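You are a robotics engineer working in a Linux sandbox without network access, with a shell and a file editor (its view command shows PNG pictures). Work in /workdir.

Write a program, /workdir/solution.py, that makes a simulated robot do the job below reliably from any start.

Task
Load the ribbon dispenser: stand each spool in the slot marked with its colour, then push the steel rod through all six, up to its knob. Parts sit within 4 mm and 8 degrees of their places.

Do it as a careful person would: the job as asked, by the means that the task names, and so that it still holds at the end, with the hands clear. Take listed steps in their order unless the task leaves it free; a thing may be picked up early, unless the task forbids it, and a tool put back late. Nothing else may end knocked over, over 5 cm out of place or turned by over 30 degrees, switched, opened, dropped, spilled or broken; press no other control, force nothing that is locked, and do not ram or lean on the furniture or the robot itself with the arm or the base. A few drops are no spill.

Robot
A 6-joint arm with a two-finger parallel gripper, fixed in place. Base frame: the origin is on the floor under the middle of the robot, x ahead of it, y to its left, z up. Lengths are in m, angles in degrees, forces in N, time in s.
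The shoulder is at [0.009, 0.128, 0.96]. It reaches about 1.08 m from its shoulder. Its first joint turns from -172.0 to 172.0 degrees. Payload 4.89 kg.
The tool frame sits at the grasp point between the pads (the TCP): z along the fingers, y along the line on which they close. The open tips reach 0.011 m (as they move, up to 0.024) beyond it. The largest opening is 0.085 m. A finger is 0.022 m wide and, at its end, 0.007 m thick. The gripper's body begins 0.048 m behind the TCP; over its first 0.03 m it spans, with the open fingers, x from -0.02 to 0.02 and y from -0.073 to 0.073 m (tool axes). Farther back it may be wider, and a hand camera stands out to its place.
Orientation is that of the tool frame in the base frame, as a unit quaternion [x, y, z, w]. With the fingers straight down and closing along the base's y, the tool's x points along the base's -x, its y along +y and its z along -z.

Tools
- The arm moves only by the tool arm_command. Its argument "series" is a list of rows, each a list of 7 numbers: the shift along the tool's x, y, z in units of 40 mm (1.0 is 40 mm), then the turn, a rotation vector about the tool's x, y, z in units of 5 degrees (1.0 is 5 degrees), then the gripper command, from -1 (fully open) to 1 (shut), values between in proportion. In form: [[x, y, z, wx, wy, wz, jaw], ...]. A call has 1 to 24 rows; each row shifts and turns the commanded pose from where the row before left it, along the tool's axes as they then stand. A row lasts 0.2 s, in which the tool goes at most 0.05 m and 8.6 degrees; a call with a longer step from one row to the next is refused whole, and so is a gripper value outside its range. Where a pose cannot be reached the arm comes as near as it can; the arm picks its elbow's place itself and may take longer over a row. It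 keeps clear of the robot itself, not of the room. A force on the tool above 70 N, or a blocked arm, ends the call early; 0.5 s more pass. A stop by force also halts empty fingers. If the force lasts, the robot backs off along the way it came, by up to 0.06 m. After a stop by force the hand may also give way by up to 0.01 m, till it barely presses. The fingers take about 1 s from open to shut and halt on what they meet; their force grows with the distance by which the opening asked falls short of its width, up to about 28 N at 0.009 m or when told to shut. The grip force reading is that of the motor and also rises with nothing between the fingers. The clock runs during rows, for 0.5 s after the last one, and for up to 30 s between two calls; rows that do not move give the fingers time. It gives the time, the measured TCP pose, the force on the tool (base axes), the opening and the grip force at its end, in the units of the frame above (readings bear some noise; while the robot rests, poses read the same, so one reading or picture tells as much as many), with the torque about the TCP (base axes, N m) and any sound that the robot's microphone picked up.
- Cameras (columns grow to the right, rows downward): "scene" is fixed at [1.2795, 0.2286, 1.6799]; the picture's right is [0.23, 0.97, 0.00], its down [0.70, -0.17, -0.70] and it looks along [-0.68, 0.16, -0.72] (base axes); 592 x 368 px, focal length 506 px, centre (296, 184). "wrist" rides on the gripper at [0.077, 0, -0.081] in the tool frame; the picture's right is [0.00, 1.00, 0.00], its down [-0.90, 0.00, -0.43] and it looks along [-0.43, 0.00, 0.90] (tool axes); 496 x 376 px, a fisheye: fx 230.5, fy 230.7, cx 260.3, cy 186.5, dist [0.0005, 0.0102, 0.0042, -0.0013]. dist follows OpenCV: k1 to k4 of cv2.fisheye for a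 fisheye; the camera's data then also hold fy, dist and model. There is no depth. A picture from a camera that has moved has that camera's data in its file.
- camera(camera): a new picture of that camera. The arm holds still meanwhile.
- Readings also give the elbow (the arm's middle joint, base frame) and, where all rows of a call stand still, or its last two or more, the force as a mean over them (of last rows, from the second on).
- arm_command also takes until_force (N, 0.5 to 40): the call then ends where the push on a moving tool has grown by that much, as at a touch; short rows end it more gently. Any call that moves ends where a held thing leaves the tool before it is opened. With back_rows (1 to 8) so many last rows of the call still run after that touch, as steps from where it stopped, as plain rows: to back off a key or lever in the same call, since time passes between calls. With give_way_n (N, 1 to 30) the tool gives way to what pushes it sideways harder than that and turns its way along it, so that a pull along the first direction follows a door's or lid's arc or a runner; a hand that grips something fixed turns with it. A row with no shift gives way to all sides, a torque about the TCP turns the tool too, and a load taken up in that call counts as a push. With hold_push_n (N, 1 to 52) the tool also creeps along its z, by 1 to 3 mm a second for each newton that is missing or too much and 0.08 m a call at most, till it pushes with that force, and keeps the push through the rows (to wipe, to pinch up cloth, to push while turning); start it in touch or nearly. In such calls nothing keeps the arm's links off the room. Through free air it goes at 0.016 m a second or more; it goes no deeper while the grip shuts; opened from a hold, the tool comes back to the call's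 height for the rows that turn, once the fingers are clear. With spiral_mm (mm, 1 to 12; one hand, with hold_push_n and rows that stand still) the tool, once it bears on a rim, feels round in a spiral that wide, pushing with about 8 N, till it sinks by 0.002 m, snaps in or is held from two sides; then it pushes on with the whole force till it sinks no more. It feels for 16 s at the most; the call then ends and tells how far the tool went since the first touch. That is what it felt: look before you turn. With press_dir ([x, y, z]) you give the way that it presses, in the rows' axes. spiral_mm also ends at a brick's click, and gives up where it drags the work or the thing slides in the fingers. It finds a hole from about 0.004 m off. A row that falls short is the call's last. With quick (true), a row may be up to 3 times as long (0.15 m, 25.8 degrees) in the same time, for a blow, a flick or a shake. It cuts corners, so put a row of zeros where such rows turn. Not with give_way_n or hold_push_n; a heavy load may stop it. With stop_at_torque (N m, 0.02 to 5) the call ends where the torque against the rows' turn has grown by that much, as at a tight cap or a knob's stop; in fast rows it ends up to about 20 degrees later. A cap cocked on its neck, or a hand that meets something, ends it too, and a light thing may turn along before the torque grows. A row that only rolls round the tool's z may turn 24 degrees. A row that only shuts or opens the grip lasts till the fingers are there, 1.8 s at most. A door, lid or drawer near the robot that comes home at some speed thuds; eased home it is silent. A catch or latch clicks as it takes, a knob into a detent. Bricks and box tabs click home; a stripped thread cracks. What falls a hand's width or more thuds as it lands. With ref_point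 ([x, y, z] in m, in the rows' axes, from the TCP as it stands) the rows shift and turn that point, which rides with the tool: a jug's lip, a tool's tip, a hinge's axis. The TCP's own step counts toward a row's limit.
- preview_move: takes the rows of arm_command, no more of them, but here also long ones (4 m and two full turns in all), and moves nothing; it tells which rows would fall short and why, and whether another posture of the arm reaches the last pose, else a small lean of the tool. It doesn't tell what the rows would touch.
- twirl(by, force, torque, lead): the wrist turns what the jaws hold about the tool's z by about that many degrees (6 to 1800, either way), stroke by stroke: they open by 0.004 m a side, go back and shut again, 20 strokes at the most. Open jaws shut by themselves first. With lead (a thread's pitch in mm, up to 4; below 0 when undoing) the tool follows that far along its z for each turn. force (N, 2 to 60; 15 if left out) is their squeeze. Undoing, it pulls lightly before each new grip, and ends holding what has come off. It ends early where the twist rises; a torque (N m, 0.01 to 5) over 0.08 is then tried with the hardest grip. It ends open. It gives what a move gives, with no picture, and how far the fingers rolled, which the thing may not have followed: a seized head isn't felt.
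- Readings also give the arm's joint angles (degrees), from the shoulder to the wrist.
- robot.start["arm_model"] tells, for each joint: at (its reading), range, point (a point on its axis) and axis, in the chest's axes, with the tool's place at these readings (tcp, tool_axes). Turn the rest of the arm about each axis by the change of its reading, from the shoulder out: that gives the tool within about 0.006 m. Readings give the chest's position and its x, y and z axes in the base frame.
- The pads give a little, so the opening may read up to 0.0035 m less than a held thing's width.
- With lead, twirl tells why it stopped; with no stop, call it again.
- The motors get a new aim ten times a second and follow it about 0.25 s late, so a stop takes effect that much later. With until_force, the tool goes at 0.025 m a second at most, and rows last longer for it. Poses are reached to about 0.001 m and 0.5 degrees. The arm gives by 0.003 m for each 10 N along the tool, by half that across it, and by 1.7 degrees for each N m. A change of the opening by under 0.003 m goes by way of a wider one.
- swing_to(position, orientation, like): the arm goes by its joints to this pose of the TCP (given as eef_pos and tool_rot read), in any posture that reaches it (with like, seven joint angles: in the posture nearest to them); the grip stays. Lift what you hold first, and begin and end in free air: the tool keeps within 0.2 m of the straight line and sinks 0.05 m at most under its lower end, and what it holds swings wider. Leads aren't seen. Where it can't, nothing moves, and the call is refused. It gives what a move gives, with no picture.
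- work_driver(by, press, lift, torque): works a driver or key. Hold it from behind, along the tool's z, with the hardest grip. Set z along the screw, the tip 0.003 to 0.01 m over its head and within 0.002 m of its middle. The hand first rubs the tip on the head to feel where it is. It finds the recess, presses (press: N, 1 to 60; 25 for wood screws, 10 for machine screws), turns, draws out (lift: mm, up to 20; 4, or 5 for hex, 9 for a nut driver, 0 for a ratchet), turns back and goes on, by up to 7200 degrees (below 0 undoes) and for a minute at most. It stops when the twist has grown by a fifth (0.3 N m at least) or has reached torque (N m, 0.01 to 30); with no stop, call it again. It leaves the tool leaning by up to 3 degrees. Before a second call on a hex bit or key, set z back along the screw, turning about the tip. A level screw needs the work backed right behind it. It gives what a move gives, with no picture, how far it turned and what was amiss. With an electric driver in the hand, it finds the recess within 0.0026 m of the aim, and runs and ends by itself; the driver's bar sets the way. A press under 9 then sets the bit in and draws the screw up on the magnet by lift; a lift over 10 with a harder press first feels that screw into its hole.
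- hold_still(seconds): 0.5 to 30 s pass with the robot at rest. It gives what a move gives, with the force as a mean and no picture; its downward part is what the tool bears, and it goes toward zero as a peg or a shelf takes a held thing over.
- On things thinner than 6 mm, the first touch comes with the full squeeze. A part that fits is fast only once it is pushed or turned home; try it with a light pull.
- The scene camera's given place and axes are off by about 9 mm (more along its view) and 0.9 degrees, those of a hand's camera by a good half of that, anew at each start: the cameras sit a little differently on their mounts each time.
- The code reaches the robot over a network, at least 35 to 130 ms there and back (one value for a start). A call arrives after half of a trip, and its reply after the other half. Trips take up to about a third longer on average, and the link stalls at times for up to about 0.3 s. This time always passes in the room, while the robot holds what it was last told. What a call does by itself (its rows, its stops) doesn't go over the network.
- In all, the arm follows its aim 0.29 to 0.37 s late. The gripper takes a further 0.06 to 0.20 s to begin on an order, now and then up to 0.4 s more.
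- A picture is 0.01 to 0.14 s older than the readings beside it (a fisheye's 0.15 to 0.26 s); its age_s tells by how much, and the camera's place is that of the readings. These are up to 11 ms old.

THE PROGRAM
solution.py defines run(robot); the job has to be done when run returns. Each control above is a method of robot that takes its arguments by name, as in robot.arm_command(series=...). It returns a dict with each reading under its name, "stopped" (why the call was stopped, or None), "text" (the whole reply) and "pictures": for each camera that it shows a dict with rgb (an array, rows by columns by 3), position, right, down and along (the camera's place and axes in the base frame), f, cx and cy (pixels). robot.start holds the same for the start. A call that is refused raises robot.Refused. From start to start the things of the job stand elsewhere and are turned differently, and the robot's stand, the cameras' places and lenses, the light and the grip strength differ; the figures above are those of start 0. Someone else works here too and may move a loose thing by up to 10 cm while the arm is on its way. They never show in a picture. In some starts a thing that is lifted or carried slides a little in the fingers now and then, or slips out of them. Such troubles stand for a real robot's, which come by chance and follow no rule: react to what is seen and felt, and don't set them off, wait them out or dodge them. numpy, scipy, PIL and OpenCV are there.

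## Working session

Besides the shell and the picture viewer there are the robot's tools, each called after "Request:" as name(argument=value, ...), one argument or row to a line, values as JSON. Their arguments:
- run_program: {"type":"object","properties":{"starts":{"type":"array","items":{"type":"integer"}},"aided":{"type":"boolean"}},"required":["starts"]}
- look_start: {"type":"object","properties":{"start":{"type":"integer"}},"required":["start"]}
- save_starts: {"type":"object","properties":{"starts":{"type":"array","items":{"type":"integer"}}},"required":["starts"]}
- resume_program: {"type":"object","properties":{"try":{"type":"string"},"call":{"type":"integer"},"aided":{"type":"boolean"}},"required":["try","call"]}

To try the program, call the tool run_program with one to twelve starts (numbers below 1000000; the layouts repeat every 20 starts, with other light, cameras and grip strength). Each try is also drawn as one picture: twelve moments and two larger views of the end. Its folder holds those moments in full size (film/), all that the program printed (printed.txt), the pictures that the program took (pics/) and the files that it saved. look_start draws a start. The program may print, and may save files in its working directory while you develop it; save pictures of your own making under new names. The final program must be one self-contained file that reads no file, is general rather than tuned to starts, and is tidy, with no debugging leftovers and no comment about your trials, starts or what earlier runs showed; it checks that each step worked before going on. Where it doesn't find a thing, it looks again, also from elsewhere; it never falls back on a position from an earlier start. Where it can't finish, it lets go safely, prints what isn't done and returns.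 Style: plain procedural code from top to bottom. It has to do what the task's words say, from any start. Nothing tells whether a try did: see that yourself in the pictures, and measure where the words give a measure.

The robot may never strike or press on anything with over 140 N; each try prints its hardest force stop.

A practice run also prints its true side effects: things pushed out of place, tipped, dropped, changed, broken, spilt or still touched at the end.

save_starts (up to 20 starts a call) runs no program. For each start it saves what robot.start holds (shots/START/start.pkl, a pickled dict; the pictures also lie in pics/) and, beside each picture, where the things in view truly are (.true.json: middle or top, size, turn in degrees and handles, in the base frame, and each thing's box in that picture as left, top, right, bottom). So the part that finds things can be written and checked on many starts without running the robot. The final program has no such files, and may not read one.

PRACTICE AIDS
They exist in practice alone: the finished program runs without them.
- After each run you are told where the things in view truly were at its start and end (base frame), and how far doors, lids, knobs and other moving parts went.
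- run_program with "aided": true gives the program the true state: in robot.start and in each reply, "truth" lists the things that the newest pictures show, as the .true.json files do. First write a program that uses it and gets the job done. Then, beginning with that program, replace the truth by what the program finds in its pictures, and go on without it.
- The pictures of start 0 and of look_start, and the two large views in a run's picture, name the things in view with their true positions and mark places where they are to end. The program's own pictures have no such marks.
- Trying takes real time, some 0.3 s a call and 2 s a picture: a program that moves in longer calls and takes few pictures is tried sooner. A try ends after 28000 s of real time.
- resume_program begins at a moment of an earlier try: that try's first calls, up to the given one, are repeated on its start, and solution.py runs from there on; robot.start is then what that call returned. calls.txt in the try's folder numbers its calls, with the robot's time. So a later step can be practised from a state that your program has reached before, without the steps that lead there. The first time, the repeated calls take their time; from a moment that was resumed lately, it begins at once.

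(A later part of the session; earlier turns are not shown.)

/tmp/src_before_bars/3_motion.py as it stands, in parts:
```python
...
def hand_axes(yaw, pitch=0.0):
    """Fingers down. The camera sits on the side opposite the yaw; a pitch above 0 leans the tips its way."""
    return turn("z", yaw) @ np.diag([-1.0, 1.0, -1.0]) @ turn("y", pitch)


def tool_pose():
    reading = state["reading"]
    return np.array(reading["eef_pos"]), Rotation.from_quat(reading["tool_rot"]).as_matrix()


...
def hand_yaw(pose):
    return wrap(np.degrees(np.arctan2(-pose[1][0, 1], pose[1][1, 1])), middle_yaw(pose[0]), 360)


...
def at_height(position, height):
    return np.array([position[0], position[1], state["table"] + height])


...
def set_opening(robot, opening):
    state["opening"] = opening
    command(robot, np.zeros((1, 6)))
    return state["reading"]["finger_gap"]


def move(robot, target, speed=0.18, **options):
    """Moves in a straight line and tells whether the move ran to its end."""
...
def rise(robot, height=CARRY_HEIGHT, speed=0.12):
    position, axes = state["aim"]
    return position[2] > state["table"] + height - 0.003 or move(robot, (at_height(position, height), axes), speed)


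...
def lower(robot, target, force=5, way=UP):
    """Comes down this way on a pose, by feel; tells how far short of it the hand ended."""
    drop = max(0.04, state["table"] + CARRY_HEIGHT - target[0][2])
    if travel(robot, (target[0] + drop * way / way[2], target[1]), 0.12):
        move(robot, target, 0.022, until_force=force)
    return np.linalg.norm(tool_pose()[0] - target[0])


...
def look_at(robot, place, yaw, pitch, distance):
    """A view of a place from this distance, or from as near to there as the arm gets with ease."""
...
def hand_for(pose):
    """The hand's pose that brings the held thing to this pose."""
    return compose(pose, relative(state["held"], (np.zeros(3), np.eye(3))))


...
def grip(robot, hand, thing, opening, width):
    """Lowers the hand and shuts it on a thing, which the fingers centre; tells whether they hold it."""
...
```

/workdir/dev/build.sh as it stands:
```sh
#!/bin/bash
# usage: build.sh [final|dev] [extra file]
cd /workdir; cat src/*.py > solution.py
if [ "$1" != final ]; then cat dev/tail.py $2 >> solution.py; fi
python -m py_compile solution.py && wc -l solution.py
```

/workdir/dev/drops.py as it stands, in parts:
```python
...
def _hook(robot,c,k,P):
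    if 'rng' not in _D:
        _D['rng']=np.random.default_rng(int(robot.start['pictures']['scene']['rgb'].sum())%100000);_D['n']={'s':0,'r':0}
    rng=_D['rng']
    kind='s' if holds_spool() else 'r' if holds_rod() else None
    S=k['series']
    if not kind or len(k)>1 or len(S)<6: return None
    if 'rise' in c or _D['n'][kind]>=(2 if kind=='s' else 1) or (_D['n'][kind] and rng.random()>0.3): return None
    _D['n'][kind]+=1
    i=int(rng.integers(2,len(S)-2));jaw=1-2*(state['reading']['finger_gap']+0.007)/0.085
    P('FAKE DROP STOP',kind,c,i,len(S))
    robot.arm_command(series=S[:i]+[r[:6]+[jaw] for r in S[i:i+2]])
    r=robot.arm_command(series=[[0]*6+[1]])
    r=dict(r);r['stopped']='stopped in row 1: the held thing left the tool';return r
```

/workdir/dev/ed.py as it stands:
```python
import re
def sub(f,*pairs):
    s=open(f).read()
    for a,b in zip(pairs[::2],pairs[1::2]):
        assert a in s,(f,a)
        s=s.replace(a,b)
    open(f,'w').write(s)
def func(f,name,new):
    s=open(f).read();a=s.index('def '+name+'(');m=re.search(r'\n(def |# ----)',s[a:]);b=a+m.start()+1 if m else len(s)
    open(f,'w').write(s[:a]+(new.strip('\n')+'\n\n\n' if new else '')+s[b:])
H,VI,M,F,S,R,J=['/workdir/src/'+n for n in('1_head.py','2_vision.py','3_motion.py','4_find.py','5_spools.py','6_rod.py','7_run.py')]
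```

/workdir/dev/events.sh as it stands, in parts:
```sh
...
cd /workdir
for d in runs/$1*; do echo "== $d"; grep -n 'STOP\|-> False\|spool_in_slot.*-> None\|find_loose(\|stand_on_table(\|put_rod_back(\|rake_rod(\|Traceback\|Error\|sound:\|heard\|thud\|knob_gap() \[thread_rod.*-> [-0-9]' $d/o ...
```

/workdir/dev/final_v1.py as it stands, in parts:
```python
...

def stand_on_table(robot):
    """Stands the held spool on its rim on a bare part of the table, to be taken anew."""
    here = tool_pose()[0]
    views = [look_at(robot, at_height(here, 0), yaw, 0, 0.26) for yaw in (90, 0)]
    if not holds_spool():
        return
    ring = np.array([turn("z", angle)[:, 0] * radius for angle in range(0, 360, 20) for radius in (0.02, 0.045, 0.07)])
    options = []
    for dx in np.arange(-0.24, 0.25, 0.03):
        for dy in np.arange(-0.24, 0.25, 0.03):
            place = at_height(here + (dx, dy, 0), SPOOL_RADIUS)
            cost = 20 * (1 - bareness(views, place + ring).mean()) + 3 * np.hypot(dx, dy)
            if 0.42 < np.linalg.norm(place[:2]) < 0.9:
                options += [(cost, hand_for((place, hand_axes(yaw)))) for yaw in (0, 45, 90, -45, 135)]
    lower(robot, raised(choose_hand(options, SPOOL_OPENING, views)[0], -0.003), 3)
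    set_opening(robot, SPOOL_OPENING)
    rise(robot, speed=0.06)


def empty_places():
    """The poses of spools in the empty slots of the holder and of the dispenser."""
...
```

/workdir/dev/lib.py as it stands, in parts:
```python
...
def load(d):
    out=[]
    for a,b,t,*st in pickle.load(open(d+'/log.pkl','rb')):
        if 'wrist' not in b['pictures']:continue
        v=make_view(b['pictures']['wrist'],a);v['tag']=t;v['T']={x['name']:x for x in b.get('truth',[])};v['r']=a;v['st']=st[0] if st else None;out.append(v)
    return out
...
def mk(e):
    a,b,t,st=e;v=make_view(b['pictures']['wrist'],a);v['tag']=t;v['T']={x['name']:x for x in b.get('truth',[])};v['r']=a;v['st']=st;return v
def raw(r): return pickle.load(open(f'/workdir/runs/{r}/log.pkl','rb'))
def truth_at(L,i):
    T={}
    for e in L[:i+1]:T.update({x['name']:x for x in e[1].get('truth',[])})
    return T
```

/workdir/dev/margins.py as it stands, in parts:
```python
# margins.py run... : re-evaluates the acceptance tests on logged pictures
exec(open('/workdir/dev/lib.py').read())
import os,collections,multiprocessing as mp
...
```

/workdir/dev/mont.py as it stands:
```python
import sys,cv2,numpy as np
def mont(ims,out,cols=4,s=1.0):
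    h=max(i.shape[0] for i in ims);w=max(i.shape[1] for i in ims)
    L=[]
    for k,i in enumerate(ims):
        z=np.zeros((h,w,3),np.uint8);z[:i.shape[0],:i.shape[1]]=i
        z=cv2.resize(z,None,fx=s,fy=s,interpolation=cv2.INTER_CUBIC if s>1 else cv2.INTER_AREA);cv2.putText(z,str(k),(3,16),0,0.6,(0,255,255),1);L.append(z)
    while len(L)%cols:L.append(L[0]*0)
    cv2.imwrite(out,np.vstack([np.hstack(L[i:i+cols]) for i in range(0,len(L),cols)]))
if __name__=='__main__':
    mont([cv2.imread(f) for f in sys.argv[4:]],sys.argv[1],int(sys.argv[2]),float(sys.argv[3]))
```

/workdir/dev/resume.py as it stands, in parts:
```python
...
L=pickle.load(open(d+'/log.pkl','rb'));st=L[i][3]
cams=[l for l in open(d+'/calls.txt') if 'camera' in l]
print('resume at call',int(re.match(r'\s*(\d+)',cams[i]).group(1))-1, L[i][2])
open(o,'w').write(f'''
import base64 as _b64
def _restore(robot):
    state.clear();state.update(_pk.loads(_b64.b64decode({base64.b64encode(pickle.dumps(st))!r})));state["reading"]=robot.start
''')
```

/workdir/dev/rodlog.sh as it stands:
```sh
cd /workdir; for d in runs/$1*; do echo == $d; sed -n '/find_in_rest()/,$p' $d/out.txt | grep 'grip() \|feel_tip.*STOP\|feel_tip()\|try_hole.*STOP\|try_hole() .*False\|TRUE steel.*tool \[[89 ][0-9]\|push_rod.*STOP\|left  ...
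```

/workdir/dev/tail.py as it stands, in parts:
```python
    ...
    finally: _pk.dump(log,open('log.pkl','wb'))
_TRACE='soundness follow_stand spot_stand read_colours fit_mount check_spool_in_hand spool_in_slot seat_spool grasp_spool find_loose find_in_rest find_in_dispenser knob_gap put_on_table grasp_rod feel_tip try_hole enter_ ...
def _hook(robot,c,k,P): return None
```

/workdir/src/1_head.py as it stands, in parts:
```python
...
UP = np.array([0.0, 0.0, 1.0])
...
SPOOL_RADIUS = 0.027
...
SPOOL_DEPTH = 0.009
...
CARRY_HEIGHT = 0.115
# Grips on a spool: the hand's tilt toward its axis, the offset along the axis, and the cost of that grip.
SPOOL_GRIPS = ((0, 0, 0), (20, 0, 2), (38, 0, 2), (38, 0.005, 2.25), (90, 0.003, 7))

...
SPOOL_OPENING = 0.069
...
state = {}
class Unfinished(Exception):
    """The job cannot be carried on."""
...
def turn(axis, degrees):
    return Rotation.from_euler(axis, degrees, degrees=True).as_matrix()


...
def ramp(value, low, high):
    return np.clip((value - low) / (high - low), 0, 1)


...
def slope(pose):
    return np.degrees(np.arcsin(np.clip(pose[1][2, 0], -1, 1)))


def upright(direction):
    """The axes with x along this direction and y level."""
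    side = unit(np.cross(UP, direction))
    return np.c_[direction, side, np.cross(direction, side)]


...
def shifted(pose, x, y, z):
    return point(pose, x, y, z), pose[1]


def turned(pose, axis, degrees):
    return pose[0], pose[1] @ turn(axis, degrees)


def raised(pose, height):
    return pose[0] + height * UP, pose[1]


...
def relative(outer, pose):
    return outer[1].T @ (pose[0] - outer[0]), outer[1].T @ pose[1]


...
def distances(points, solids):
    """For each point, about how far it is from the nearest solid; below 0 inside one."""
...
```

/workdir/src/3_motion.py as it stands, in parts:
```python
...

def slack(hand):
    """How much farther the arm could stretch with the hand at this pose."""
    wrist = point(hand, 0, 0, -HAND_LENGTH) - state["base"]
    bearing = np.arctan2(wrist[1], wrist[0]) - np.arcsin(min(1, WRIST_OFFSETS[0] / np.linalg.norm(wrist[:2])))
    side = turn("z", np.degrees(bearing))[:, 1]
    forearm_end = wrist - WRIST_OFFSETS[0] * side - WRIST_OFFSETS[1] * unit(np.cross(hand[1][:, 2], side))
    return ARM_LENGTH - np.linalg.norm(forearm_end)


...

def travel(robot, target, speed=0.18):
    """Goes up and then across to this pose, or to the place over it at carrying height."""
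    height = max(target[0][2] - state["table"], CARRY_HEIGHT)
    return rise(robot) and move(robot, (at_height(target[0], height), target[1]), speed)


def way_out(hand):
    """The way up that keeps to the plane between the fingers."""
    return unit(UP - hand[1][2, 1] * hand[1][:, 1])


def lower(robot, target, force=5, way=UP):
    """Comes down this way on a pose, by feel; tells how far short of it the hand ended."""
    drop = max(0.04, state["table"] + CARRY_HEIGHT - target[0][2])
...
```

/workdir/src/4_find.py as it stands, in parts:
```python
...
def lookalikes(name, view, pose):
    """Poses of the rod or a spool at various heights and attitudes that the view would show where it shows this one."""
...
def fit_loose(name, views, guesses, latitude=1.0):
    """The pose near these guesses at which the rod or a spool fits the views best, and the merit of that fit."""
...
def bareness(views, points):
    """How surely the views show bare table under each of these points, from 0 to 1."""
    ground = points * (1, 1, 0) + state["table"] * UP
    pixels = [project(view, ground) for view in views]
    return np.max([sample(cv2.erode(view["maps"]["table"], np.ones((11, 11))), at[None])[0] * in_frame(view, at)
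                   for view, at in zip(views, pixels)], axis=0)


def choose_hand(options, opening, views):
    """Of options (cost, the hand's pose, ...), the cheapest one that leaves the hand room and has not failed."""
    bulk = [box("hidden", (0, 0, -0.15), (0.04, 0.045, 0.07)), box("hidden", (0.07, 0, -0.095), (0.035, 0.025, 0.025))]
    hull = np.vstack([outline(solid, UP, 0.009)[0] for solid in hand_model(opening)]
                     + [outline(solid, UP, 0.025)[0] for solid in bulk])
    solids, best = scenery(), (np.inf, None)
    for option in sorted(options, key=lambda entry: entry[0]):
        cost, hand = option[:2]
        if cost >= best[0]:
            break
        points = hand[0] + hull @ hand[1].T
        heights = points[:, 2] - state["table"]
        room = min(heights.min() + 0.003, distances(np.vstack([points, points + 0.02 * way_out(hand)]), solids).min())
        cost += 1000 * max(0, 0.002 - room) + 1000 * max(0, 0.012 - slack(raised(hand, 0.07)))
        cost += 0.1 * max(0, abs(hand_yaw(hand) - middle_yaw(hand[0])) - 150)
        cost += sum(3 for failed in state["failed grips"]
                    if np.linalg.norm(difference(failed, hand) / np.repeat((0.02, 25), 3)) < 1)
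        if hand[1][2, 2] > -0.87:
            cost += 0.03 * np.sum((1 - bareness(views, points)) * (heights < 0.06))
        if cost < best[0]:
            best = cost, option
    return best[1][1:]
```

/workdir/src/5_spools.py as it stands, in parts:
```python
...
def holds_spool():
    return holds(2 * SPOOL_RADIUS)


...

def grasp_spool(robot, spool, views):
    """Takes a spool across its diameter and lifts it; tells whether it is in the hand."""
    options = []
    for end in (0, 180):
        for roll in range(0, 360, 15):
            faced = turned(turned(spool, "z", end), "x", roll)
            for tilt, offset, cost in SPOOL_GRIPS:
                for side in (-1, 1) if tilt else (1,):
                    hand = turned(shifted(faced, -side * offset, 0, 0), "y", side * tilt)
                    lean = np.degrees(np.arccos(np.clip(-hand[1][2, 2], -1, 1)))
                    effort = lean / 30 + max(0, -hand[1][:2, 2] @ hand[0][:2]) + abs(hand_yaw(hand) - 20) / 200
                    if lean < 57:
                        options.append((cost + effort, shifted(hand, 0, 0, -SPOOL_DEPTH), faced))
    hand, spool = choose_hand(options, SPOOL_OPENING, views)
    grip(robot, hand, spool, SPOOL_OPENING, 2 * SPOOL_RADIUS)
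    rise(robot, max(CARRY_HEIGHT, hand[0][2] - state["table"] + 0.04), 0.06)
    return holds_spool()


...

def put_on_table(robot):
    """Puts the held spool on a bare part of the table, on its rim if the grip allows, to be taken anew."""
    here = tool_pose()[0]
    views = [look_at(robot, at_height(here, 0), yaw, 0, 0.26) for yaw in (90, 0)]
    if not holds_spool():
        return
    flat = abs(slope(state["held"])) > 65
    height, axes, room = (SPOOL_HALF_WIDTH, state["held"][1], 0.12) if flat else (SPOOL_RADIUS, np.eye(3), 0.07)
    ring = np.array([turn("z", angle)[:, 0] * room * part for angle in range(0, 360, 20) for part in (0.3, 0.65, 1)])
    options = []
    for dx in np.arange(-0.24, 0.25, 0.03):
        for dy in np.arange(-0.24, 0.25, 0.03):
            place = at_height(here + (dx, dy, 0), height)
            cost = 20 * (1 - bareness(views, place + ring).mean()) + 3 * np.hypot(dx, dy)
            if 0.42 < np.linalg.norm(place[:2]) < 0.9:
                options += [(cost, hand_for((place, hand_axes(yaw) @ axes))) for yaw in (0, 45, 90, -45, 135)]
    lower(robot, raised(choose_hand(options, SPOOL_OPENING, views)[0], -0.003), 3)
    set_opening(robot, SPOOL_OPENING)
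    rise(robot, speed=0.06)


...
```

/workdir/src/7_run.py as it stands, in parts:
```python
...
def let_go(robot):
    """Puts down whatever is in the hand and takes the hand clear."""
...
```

```bash
cd /workdir && cat > /tmp/e8.py <<'E'
exec(open('/workdir/dev/ed.py').read())
sub(H,'''SPOOL_GRIPS = ((0, 0, 0), (20, 0, 2), (38, 0, 2), (38, 0.005, 2.25), (90, 0.003, 7))''',
'''SPOOL_GRIPS = ((0, 0, 0), (20, 0, 2), (-20, 0, 2), (38, 0, 2), (38, -0.005, 2.25), (-38, 0, 2.5), (-38, 0.005, 2.75),
               (65, -0.005, 3), (76, -0.004, 4))''')
func(S,'grasp_spool','''
def grasp_spool(robot, spool, views):
    """Takes a spool across its diameter and lifts it; tells whether it is in the hand."""
    options = []
    for end in (0, 180):
        for roll in range(0, 360, 15):
            faced = turned(turned(spool, "z", end), "x", roll)
            for tilt, offset, cost in SPOOL_GRIPS:
                hand = shifted(turned(shifted(faced, offset, 0, 0), "y", tilt), 0, 0, -SPOOL_DEPTH)
                cost += lean_of(hand) / 30 + max(0, -hand[1][:2, 2] @ hand[0][:2]) + abs(hand_yaw(hand) - 20) / 200
                if lean_of(hand) < 57:
                    options.append((cost, hand, faced))
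    hand, spool = choose_hand(options, SPOOL_OPENING, views)
    grip(robot, hand, spool, SPOOL_OPENING, 2 * SPOOL_RADIUS)
    rise(robot, max(CARRY_HEIGHT, hand[0][2] - state["table"] + 0.04), 0.06)
    return holds_spool()
''')
func(S,'put_on_table','''
def stand_on_table(robot):
    """Stands the held spool on a bare part of the table, to be taken anew; from a slight tilt it rights itself."""
    here = tool_pose()[0]
    views = [look_at(robot, at_height(here, 0), yaw, 0, 0.3) for yaw in (90, 0)]
    if not holds_spool():
        return
    tilt = np.clip(slope(state["held"]) / 4, -11, 11)
    ring = np.array([turn("z", angle)[:, 0] * radius for angle in range(0, 360, 20) for radius in (0.02, 0.045, 0.07)])
    options = []
    for dx in np.arange(-0.3, 0.31, 0.03):
        for dy in np.arange(-0.3, 0.31, 0.03):
            place = at_height(here + (dx, dy, 0), SPOOL_RADIUS)
            cost = 20 * (1 - bareness(views, place + ring).mean()) + 3 * np.hypot(dx, dy)
            if np.linalg.norm(place[:2]) > 0.42 and slack((place, hand_axes(0))) > 0.025:
                options += [(cost, hand_for((place, hand_axes(yaw, -tilt)))) for yaw in range(0, 360, 30)]
    lower(robot, raised(choose_hand(options, SPOOL_OPENING, views)[0], -0.003), 3)
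    set_opening(robot, SPOOL_OPENING)
    rise(robot, speed=0.06)
''')
sub(S,'put_on_table(robot)','stand_on_table(robot)');sub(J,'put_on_table','stand_on_table');sub('/workdir/dev/tail.py','put_on_table','stand_on_table')
sub(M,'''def slack(hand):''','''def lean_of(hand):
    return np.degrees(np.arccos(np.clip(-hand[1][2, 2], -1, 1)))


def slack(hand):''')
func(M,'travel','''
def travel(robot, target, speed=0.18):
    """Goes up and then across to this pose, or to the place over it at carrying height."""
    place = at_height(target[0], max(target[0][2] - state["table"], CARRY_HEIGHT))
    if not rise(robot):
        return False
    start = state["aim"]
    # A hand that leans far swings out of the arm's reach, so it is turned while upright.
    if max(lean_of(start), lean_of(target)) > 35:
        for yaw in (hand_yaw(start), hand_yaw(target)):
            move(robot, (min(start[0], place, key=np.linalg.norm), hand_axes(yaw)), speed)
    return move(robot, (place, target[1]), speed)
''')
sub(F,'''        if hand[1][2, 2] > -0.87:
            cost += 0.03 * np.sum((1 - bareness(views, points)) * (heights < 0.06))
''','''        unknown = (1 - bareness(views, points)) * (distances(points - heights[:, None] * UP, solids) > 0.012)
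        risks = unknown * ramp(heights, 0.075, 0.045) * (np.linalg.norm(points - hand[0], axis=1) > 0.055)
        cost += 5 * risks.max() + 0.02 * risks.sum()
''')
E
python /tmp/e8.py
cat > /tmp/t12.py <<'E'
exec(open('/workdir/dev/lib.py').read())
src=open('/workdir/src/4_find.py').read();src=src[src.index('def choose_hand'):].replace('return best[1][1:]','return best').replace('def choose_hand','def ch');exec(src)
def choose_hand(options,o,views):
    t=time.process_time();b=ch(options,o,views);h=b[1][1]
    print('   ',round(b[0],2),'base',round(b[1][0],2),'z',round((h[0][2]-state['table'])*1000),'yaw',round(hand_yaw(h)),'lean',round(lean_of(h)),'tilt',round(slope(relative(h,b[1][2]))),round(time.process_time()-t,1));raise Unfinished()
for r,j,c in (('017_start23',80,'white'),('018_start23',16,'red'),('018_start29',27,'red'),('018_start29',35,'red'),('019_start27',13,'white'),('019_start40',12,'white'),('019_start40',17,'white'),('019_start44',15,'white'),('019_start48',28,'pink'),('019_start51',13,'white'),('018_start36',12,'white'),('017_start27',34,'white'),('035_start66',12,'white')):
    L=raw(r);state.update(L[j][3]);state['failed grips']=[];V=[mk(L[j-1]),mk(L[j])]
    T=[t for n,t in truth_at(L,j).items() if n.startswith(c) and 'spool' in n][0]
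    p,m=fit_loose(c,V,lookalikes(c,V[0],(np.array(T['centre']),np.eye(3))))
    print(r,j,round(m,2),round(slope(p)),end='')
    try: grasp_spool(None,p,V)
    except Unfinished: pass
E
OMP_NUM_THREADS=1 python /tmp/t12.py
```

```text
017_start23 80 0.92 -88    5.26 base 3.88 z 24 yaw 0 lean 24 tilt 65 0.5
018_start23 16 0.89 -90    3.87 base 3.87 z 42 yaw 15 lean 25 tilt 65 0.0
018_start29 27 0.93 -72    4.11 base 4.11 z 31 yaw 175 lean 10 tilt 65 0.0
018_start29 35 0.91 -56    3.65 base 3.65 z 36 yaw 73 lean 9 tilt 65 0.1
019_start27 13 0.89 -90    6.64 base 4.41 z 23 yaw 135 lean 25 tilt 65 0.8
019_start40 12 0.85 -74    3.94 base 3.43 z 53 yaw -3 lean 10 tilt 65 0.1
019_start40 17 0.84 -87    8.04 base 5.05 z 20 yaw -80 lean 54 tilt -38 0.6
019_start44 15 0.96 -90    3.83 base 3.83 z 51 yaw 23 lean 25 tilt 65 0.0
019_start48 28 0.89 -90    3.93 base 3.93 z 42 yaw 0 lean 25 tilt 65 0.1
019_start51 13 0.91 -89    3.86 base 3.86 z 51 yaw 15 lean 25 tilt 65 0.0
018_start36 12 0.92 0    0.21 base 0.21 z 36 yaw -17 lean 1 tilt 0 0.0
017_start27 34 0.82 0    0.07 base 0.07 z 40 yaw 12 lean 1 tilt 0 0.0
035_start66 12 0.92 -89    4.63 base 3.86 z 23 yaw 30 lean 24 tilt 65 0.3
```

```bash
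cd /workdir && cat > dev/multi.py <<'E'
# usage: multi.py out body run:pic ... -> one dev build that restores whichever state matches the resumed hand pose
import sys,pickle,base64,re
S=[]
for a in sys.argv[3:]:
    r,i=a.split(':');i=int(i);d='/workdir/runs/'+r
    L=pickle.load(open(d+'/log.pkl','rb'));cams=[l for l in open(d+'/calls.txt') if 'camera' in l]
    print(r,'resume at call',int(re.match(r'\s*(\d+)',cams[i]).group(1))-1, L[i][2]);S.append((L[i][0]['eef_pos'],L[i][3]))
open(sys.argv[1],'w').write(f'''
import base64 as _b64
def _run(robot):
    global find_in_rest
    S=_pk.loads(_b64.b64decode({base64.b64encode(pickle.dumps(S))!r}))
    state.clear();state.update(min(S,key=lambda s:np.linalg.norm(np.subtract(s[0],robot.start["eef_pos"])))[1]);state["reading"]=robot.start;state["failed grips"]=[]
    try: {sys.argv[2]}
    except Unfinished as e: print("GAVE UP",e)
    let_go(robot)
''')
E
python dev/multi.py /tmp/x.py "load_spool(robot,[c for c in COLOURS if c not in state['stock'] and c not in state['loaded']][0])" 035_start66:10 019_start27:11 019_start44:13 019_start40:15 019_start48:26; dev/build.sh dev /tmp/x.py
```

```text
035_start66 resume at call 27 look<look_at<overviews
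019_start27 resume at call 29 look<look_at<overviews
019_start44 resume at call 39 look<look_at<overviews
019_start40 resume at call 43 look<look_at<overviews
019_start48 resume at call 93 look<look_at<overviews
1428 solution.py
```

Request:
resume_program(
  try="035_start66",
  call=27,
  aided=true,
)

```text
start 66: the program ran to its end; ended at 242 s after 42 calls; force stops 0; side effects: none; picture: runs/038_start66/film.png
truly, at the start (base frame, m): ribbon dispenser middle [0.44, 0.617, 0.733], turned -11.0 degrees; red spool middle [0.682, 0.576, 0.736], turned -73.0 degrees; gold spool middle [0.732, 0.591, 0.736], turned -73.0 degrees; green spool middle [0.607, 0.554, 0.736], turned -73.0 degrees; pink spool middle [0.707, 0.584, 0.736], turned -73.0 degrees; blue spool middle [0.632, 0.561, 0.736], turned -73.0 degrees; white spool middle [0.657, 0.569, 0.736], turned -73.0 degrees; steel rod middle [0.422, 0.521, 0.725], turned -97.0 degrees; rod rest middle [0.421, 0.52, 0.716], turned -7.0 degrees
truly, at the end (base frame, m): ribbon dispenser middle [0.44, 0.617, 0.733], turned -11.0 degrees; red spool middle [0.682, 0.576, 0.736], turned -73.0 degrees; gold spool middle [0.732, 0.591, 0.736], turned -73.0 degrees; green spool middle [0.607, 0.554, 0.736], turned -73.0 degrees; pink spool middle [0.707, 0.584, 0.736], turned -73.0 degrees; blue spool middle [0.632, 0.561, 0.736], turned -73.0 degrees; white spool middle [0.505, 0.603, 0.746], turned 79.0 degrees; steel rod middle [0.422, 0.521, 0.725], turned -97.0 degrees; rod rest middle [0.421, 0.52, 0.716], turned -7.0 degrees; tally counter count key middle [0.444, 0.792, 0.755], slid to -0.0 (shut 0.0, open 0.005); spool holder middle [0.67, 0.572, 0.714], turned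 17.0 degrees; tally counter clear key middle [0.41, 0.792, 0.755], slid to -0.0 (shut 0.0, open 0.005); tally counter middle [0.43, 0.78, 0.728], turned -180.0 degrees; kitchen scale tare button middle [0.69, 0.744, 0.724], slid to -0.0 (shut 0.0, open 0.002); kitchen scale middle [0.635, 0.83, 0.714], turned 0.0 degrees; small dish middle [0.43, 0.91, 0.718], turned 180.0 degrees
truly, parts that move: tally counter count key slides from 0 (shut) to 5 (open) mm: -0 at the start, -0 to -0 on the way, -0 at the end; tally counter clear key slides from 0 (shut) to 5 (open) mm: -0 at the start, -0 to -0 on the way, -0 at the end; kitchen scale tare button slides from 0 (shut) to 2 (open) mm: -0 at the start, -0 to -0 on the way, -0 at the end
```

Request:
resume_program(
  try="019_start27",
  call=29,
  aided=true,
)

```text
start 27: the program ran to its end; ended at 293 s after 53 calls; force stops 0; side effects: none; picture: runs/039_start27/film.png
truly, at the start (base frame, m): ribbon dispenser middle [0.293, 0.598, 0.733], turned -1.0 degrees; red spool middle [0.508, 0.544, 0.736], turned -77.0 degrees; gold spool middle [0.559, 0.556, 0.736], turned -77.0 degrees; green spool middle [0.432, 0.527, 0.736], turned -77.0 degrees; pink spool middle [0.533, 0.55, 0.736], turned -77.0 degrees; blue spool middle [0.457, 0.532, 0.736], turned -77.0 degrees; white spool middle [0.483, 0.538, 0.736], turned -77.0 degrees; steel rod middle [0.288, 0.527, 0.725], turned -89.0 degrees
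truly, at the end (base frame, m): ribbon dispenser middle [0.293, 0.598, 0.733], turned -1.0 degrees; red spool middle [0.508, 0.544, 0.736], turned -77.0 degrees; gold spool middle [0.559, 0.556, 0.736], turned -77.0 degrees; green spool middle [0.432, 0.527, 0.736], turned -77.0 degrees; pink spool middle [0.533, 0.55, 0.736], turned -77.0 degrees; blue spool middle [0.457, 0.532, 0.736], turned -77.0 degrees; white spool middle [0.358, 0.597, 0.746], turned 89.0 degrees; steel rod middle [0.288, 0.527, 0.725], turned -89.0 degrees; rod rest middle [0.287, 0.526, 0.716], turned 1.0 degrees; tally counter count key middle [0.294, 0.742, 0.755], slid to -0.0 (shut 0.0, open 0.005); tally counter clear key middle [0.26, 0.742, 0.755], slid to -0.0 (shut 0.0, open 0.005); tally counter middle [0.28, 0.73, 0.728], turned 180.0 degrees; spool holder middle [0.496, 0.54, 0.714], turned 13.0 degrees; kitchen scale tare button middle [0.54, 0.694, 0.724], slid to -0.0 (shut 0.0, open 0.002); kitchen scale middle [0.485, 0.78, 0.714], turned 0.0 degrees; small dish middle [0.28, 0.86, 0.718], turned 180.0 degrees
truly, parts that move: tally counter count key slides from 0 (shut) to 5 (open) mm: -0 at the start, -0 to -0 on the way, -0 at the end; tally counter clear key slides from 0 (shut) to 5 (open) mm: -0 at the start, -0 to -0 on the way, -0 at the end; kitchen scale tare button slides from 0 (shut) to 2 (open) mm: -0 at the start, -0 to -0 on the way, -0 at the end
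```

Request:
resume_program(
  try="019_start44",
  call=39,
  aided=true,
)

```text
start 44: the program ran to its end; ended at 309 s after 46 calls; force stops 0; side effects: none; picture: runs/040_start44/film.png
truly, at the start (base frame, m): ribbon dispenser middle [0.537, 0.525, 0.733], turned 2.0 degrees; red spool middle [0.713, 0.42, 0.736], turned -100.0 degrees; gold spool middle [0.765, 0.411, 0.736], turned -100.0 degrees; green spool middle [0.637, 0.434, 0.736], turned -100.0 degrees; pink spool middle [0.739, 0.415, 0.736], turned -100.0 degrees; blue spool middle [0.662, 0.429, 0.736], turned -100.0 degrees; white spool middle [0.688, 0.425, 0.736], turned -100.0 degrees; steel rod middle [0.45, 0.417, 0.725], turned -103.0 degrees; rod rest middle [0.449, 0.417, 0.716], turned -13.0 degrees; spool holder middle [0.701, 0.421, 0.714], turned -10.0 degrees; tally counter clear key middle [0.41, 0.692, 0.755], slid to -0.0 (shut 0.0, open 0.005); tally counter count key middle [0.444, 0.692, 0.755], slid to -0.0 (shut 0.0, open 0.005); tally counter middle [0.43, 0.68, 0.728], turned 180.0 degrees
truly, at the end (base frame, m): ribbon dispenser middle [0.537, 0.525, 0.733], turned 2.0 degrees; red spool middle [0.713, 0.42, 0.736], turned -100.0 degrees; gold spool middle [0.765, 0.411, 0.736], turned -100.0 degrees; green spool middle [0.637, 0.434, 0.736], turned -100.0 degrees; pink spool middle [0.739, 0.415, 0.736], turned -100.0 degrees; blue spool middle [0.662, 0.428, 0.736], turned 80.0 degrees; white spool middle [0.602, 0.528, 0.746], turned -88.0 degrees; steel rod middle [0.45, 0.417, 0.725], turned -103.0 degrees; kitchen scale tare button middle [0.69, 0.644, 0.724], slid to -0.0 (shut 0.0, open 0.002); spool holder middle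 [0.701, 0.421, 0.714], turned -10.0 degrees; rod rest middle [0.449, 0.417, 0.716], turned -13.0 degrees; tally counter count key middle [0.444, 0.692, 0.755], slid to -0.0 (shut 0.0, open 0.005); kitchen scale middle [0.635, 0.73, 0.714], turned 0.0 degrees; tally counter middle [0.43, 0.68, 0.728], turned 180.0 degrees; tally counter clear key middle [0.41, 0.692, 0.755], slid to -0.0 (shut 0.0, open 0.005); tied ribbon middle [0.829, 0.75, 0.713], its own corners [[0.821, 0.73, 0.716], [0.834, 0.743, 0.712], [0.873, 0.814, 0.709], [0.821, 0.73, 0.713]], 100% lying open
truly, parts that move: tally counter clear key slides from 0 (shut) to 5 (open) mm: -0 at the start, -0 to -0 on the way, -0 at the end; tally counter count key slides from 0 (shut) to 5 (open) mm: -0 at the start, -0 to -0 on the way, -0 at the end; kitchen scale tare button slides from 0 (shut) to 2 (open) mm: -0 at the start, -0 to -0 on the way, -0 at the end
```

```bash
cd /workdir && for r in runs/03[89]* runs/040*; do echo == $r; grep -E "find_loose\(|stand_on_table\(|seat_spool\(|STOP|grip\(|choose_hand" $r/out.txt | cut -c1-150| sed 's/stopped in row//; s/the force on the tool changed.*/force/'; done
```

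```text
== runs/038_start66
  find_loose(white) [load_spool<_run] -> (<[573.3 669.2 714.2] -122.4 -89.5>, ({}, {})) 31.0s 
  choose_hand() [grasp_spool<load_spool<_run] -> (<[570.1 667.4 727.4] -149.8 -24.6>, <[573.3 669.2 714.2] -122.4 -89.5>) 0.3s 
  grip() [grasp_spool<load_spool<_run] -> True 0.0s <[ 4.1  0.  13.5] -0.0 65.0>
  choose_hand() [stand_on_table<load_spool<_run] -> (<[458.4 717.6 736.5] 119.6 54.0>) 1.6s 
t155.3 move<lower<stand_on_table n22 [459.  718.  749.5] err[ 0.6  0.4 16. ] F[0.2, 0.5, 0.3] gap53.7 STOP  19: the force on the tool ch
  stand_on_table() [load_spool<_run] -> None 2.4s 
  find_loose(white) [load_spool<_run] -> (<[450.  722.8 731.3] 117.8 0.0>, ({}, {})) 28.9s 
  choose_hand() [grasp_spool<load_spool<_run] -> (<[450.  722.7 740.3] 117.8 0.0>, <[450.  722.8 731.3] 117.8 0.0>) 0.0s 
  grip() [grasp_spool<load_spool<_run] -> True 0.0s <[-0.4 -0.   9.1] -0.1 0.2>
  seat_spool() [load_spool<_run] -> True 0.0s 
== runs/039_start27
  find_loose(white) [load_spool<_run] -> (<[427.5 595.5 714.8] -173.6 -89.9>, ({}, {})) 33.6s 
  choose_hand() [grasp_spool<load_spool<_run] -> (<[430.3 592.8 727.9] -44.8 -25.1>, <[427.5 595.5 714.8] -173.6 -89.9>) 0.9s 
t120.2 move<lower<grip n23 [431.6 592.6 744.4] err[ 1.3 -0.2 16.5] F[0.4, -0.2, 0.6] gap69.6 STOP  19: force
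  grip() [grasp_spool<load_spool<_run] -> False 0.0s <[0.6 0.  8.7] 0.0 0.3>
  find_loose(white) [load_spool<_run] -> (<[468.3 625.5 714.9] -118.1 -89.5>, ({}, {})) 34.0s 
  choose_hand() [grasp_spool<load_spool<_run] -> (<[467.4 622.  728.1] -104.1 -24.5>, <[468.3 625.5 714.9] -118.1 -89.5>) 0.4s 
  grip() [grasp_spool<load_spool<_run] -> True 0.0s <[ 2.1  0.  13.8] 0.5 65.2>
  choose_hand() [stand_on_table<load_spool<_run] -> (<[683.1 581.  738.3] 120.3 54.2>) 0.1s 
t206.9 move<lower<stand_on_table n22 [683.2 580.9 739.9] err[ 0.1 -0.1  4.6] F[0.1, -0.3, 1.4] gap53.4 STOP  21: the force on the tool c
  stand_on_table() [load_spool<_run] -> None 0.9s 
  find_loose(white) [load_spool<_run] -> (<[677.3 584.9 731.9] 119.8 0.1>, ({}, {})) 30.8s 
  choose_hand() [grasp_spool<load_spool<_run] -> (<[677.2 584.9 740.9] 119.8 0.1>, <[677.3 584.9 731.9] 119.8 0.1>) 0.0s 
  grip() [grasp_spool<load_spool<_run] -> True 0.0s <[-0.9  0.   8.9] -0.0 -0.0>
  seat_spool() [load_spool<_run] -> True 0.0s 
== runs/040_start44
  find_loose(white) [load_spool<_run] -> (<[580.6 526.6 744.4] -128.3 -89.4>, ({}, {})) 30.4s 
  choose_hand() [grasp_spool<load_spool<_run] -> (<[577.2 525.1 757.5] -154.3 -24.5>, <[580.6 526.6 744.4] -128.3 -89.4>) 0.0s 
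  grip() [grasp_spool<load_spool<_run] -> True 0.0s <[ 2.6  0.  14.1] -0.1 65.0>
  choose_hand() [stand_on_table<load_spool<_run] -> (<[750.3 543.6 738.8] 59.8 54.0>) 0.1s 
t201.5 move<lower<stand_on_table n22 [750.7 544.4 739.9] err[0.4 0.8 4.1] F[-0.5, 0.0, 0.7] gap53.6 STOP  21: the force on the tool chan
  stand_on_table() [load_spool<_run] -> None 0.9s 
  find_loose(white) [load_spool<_run] -> (<[754.2 551.6 733. ] 60.4 0.4>, ({}, {})) 41.7s 
  choose_hand() [grasp_spool<load_spool<_run] -> (<[754.2 551.5 742. ] -119.6 -0.4>, <[754.2 551.6 733. ] -119.6 -0.4>) 0.0s 
  grip() [grasp_spool<load_spool<_run] -> True 0.0s <[-0.2  0.   8.3] -0.1 0.0>
  seat_spool() [load_spool<_run] -> True 0.0s 
```

```bash
cd /workdir; ls; cat dev/build.sh; wc -l src/*.py
```

```text
__pycache__
dev
pics
runs
shots
solution.py
src
start0
#!/bin/bash
# usage: build.sh [final|dev] [extra file]
cd /workdir; cat src/*.py > solution.py
if [ "$1" != final ]; then cat dev/tail.py $2 >> solution.py; fi
python -m py_compile solution.py && wc -l solution.py
  265 src/1_head.py
  301 src/2_vision.py
  160 src/3_motion.py
  250 src/4_find.py
  146 src/5_spools.py
  192 src/6_rod.py
   49 src/7_run.py
 1363 total
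```

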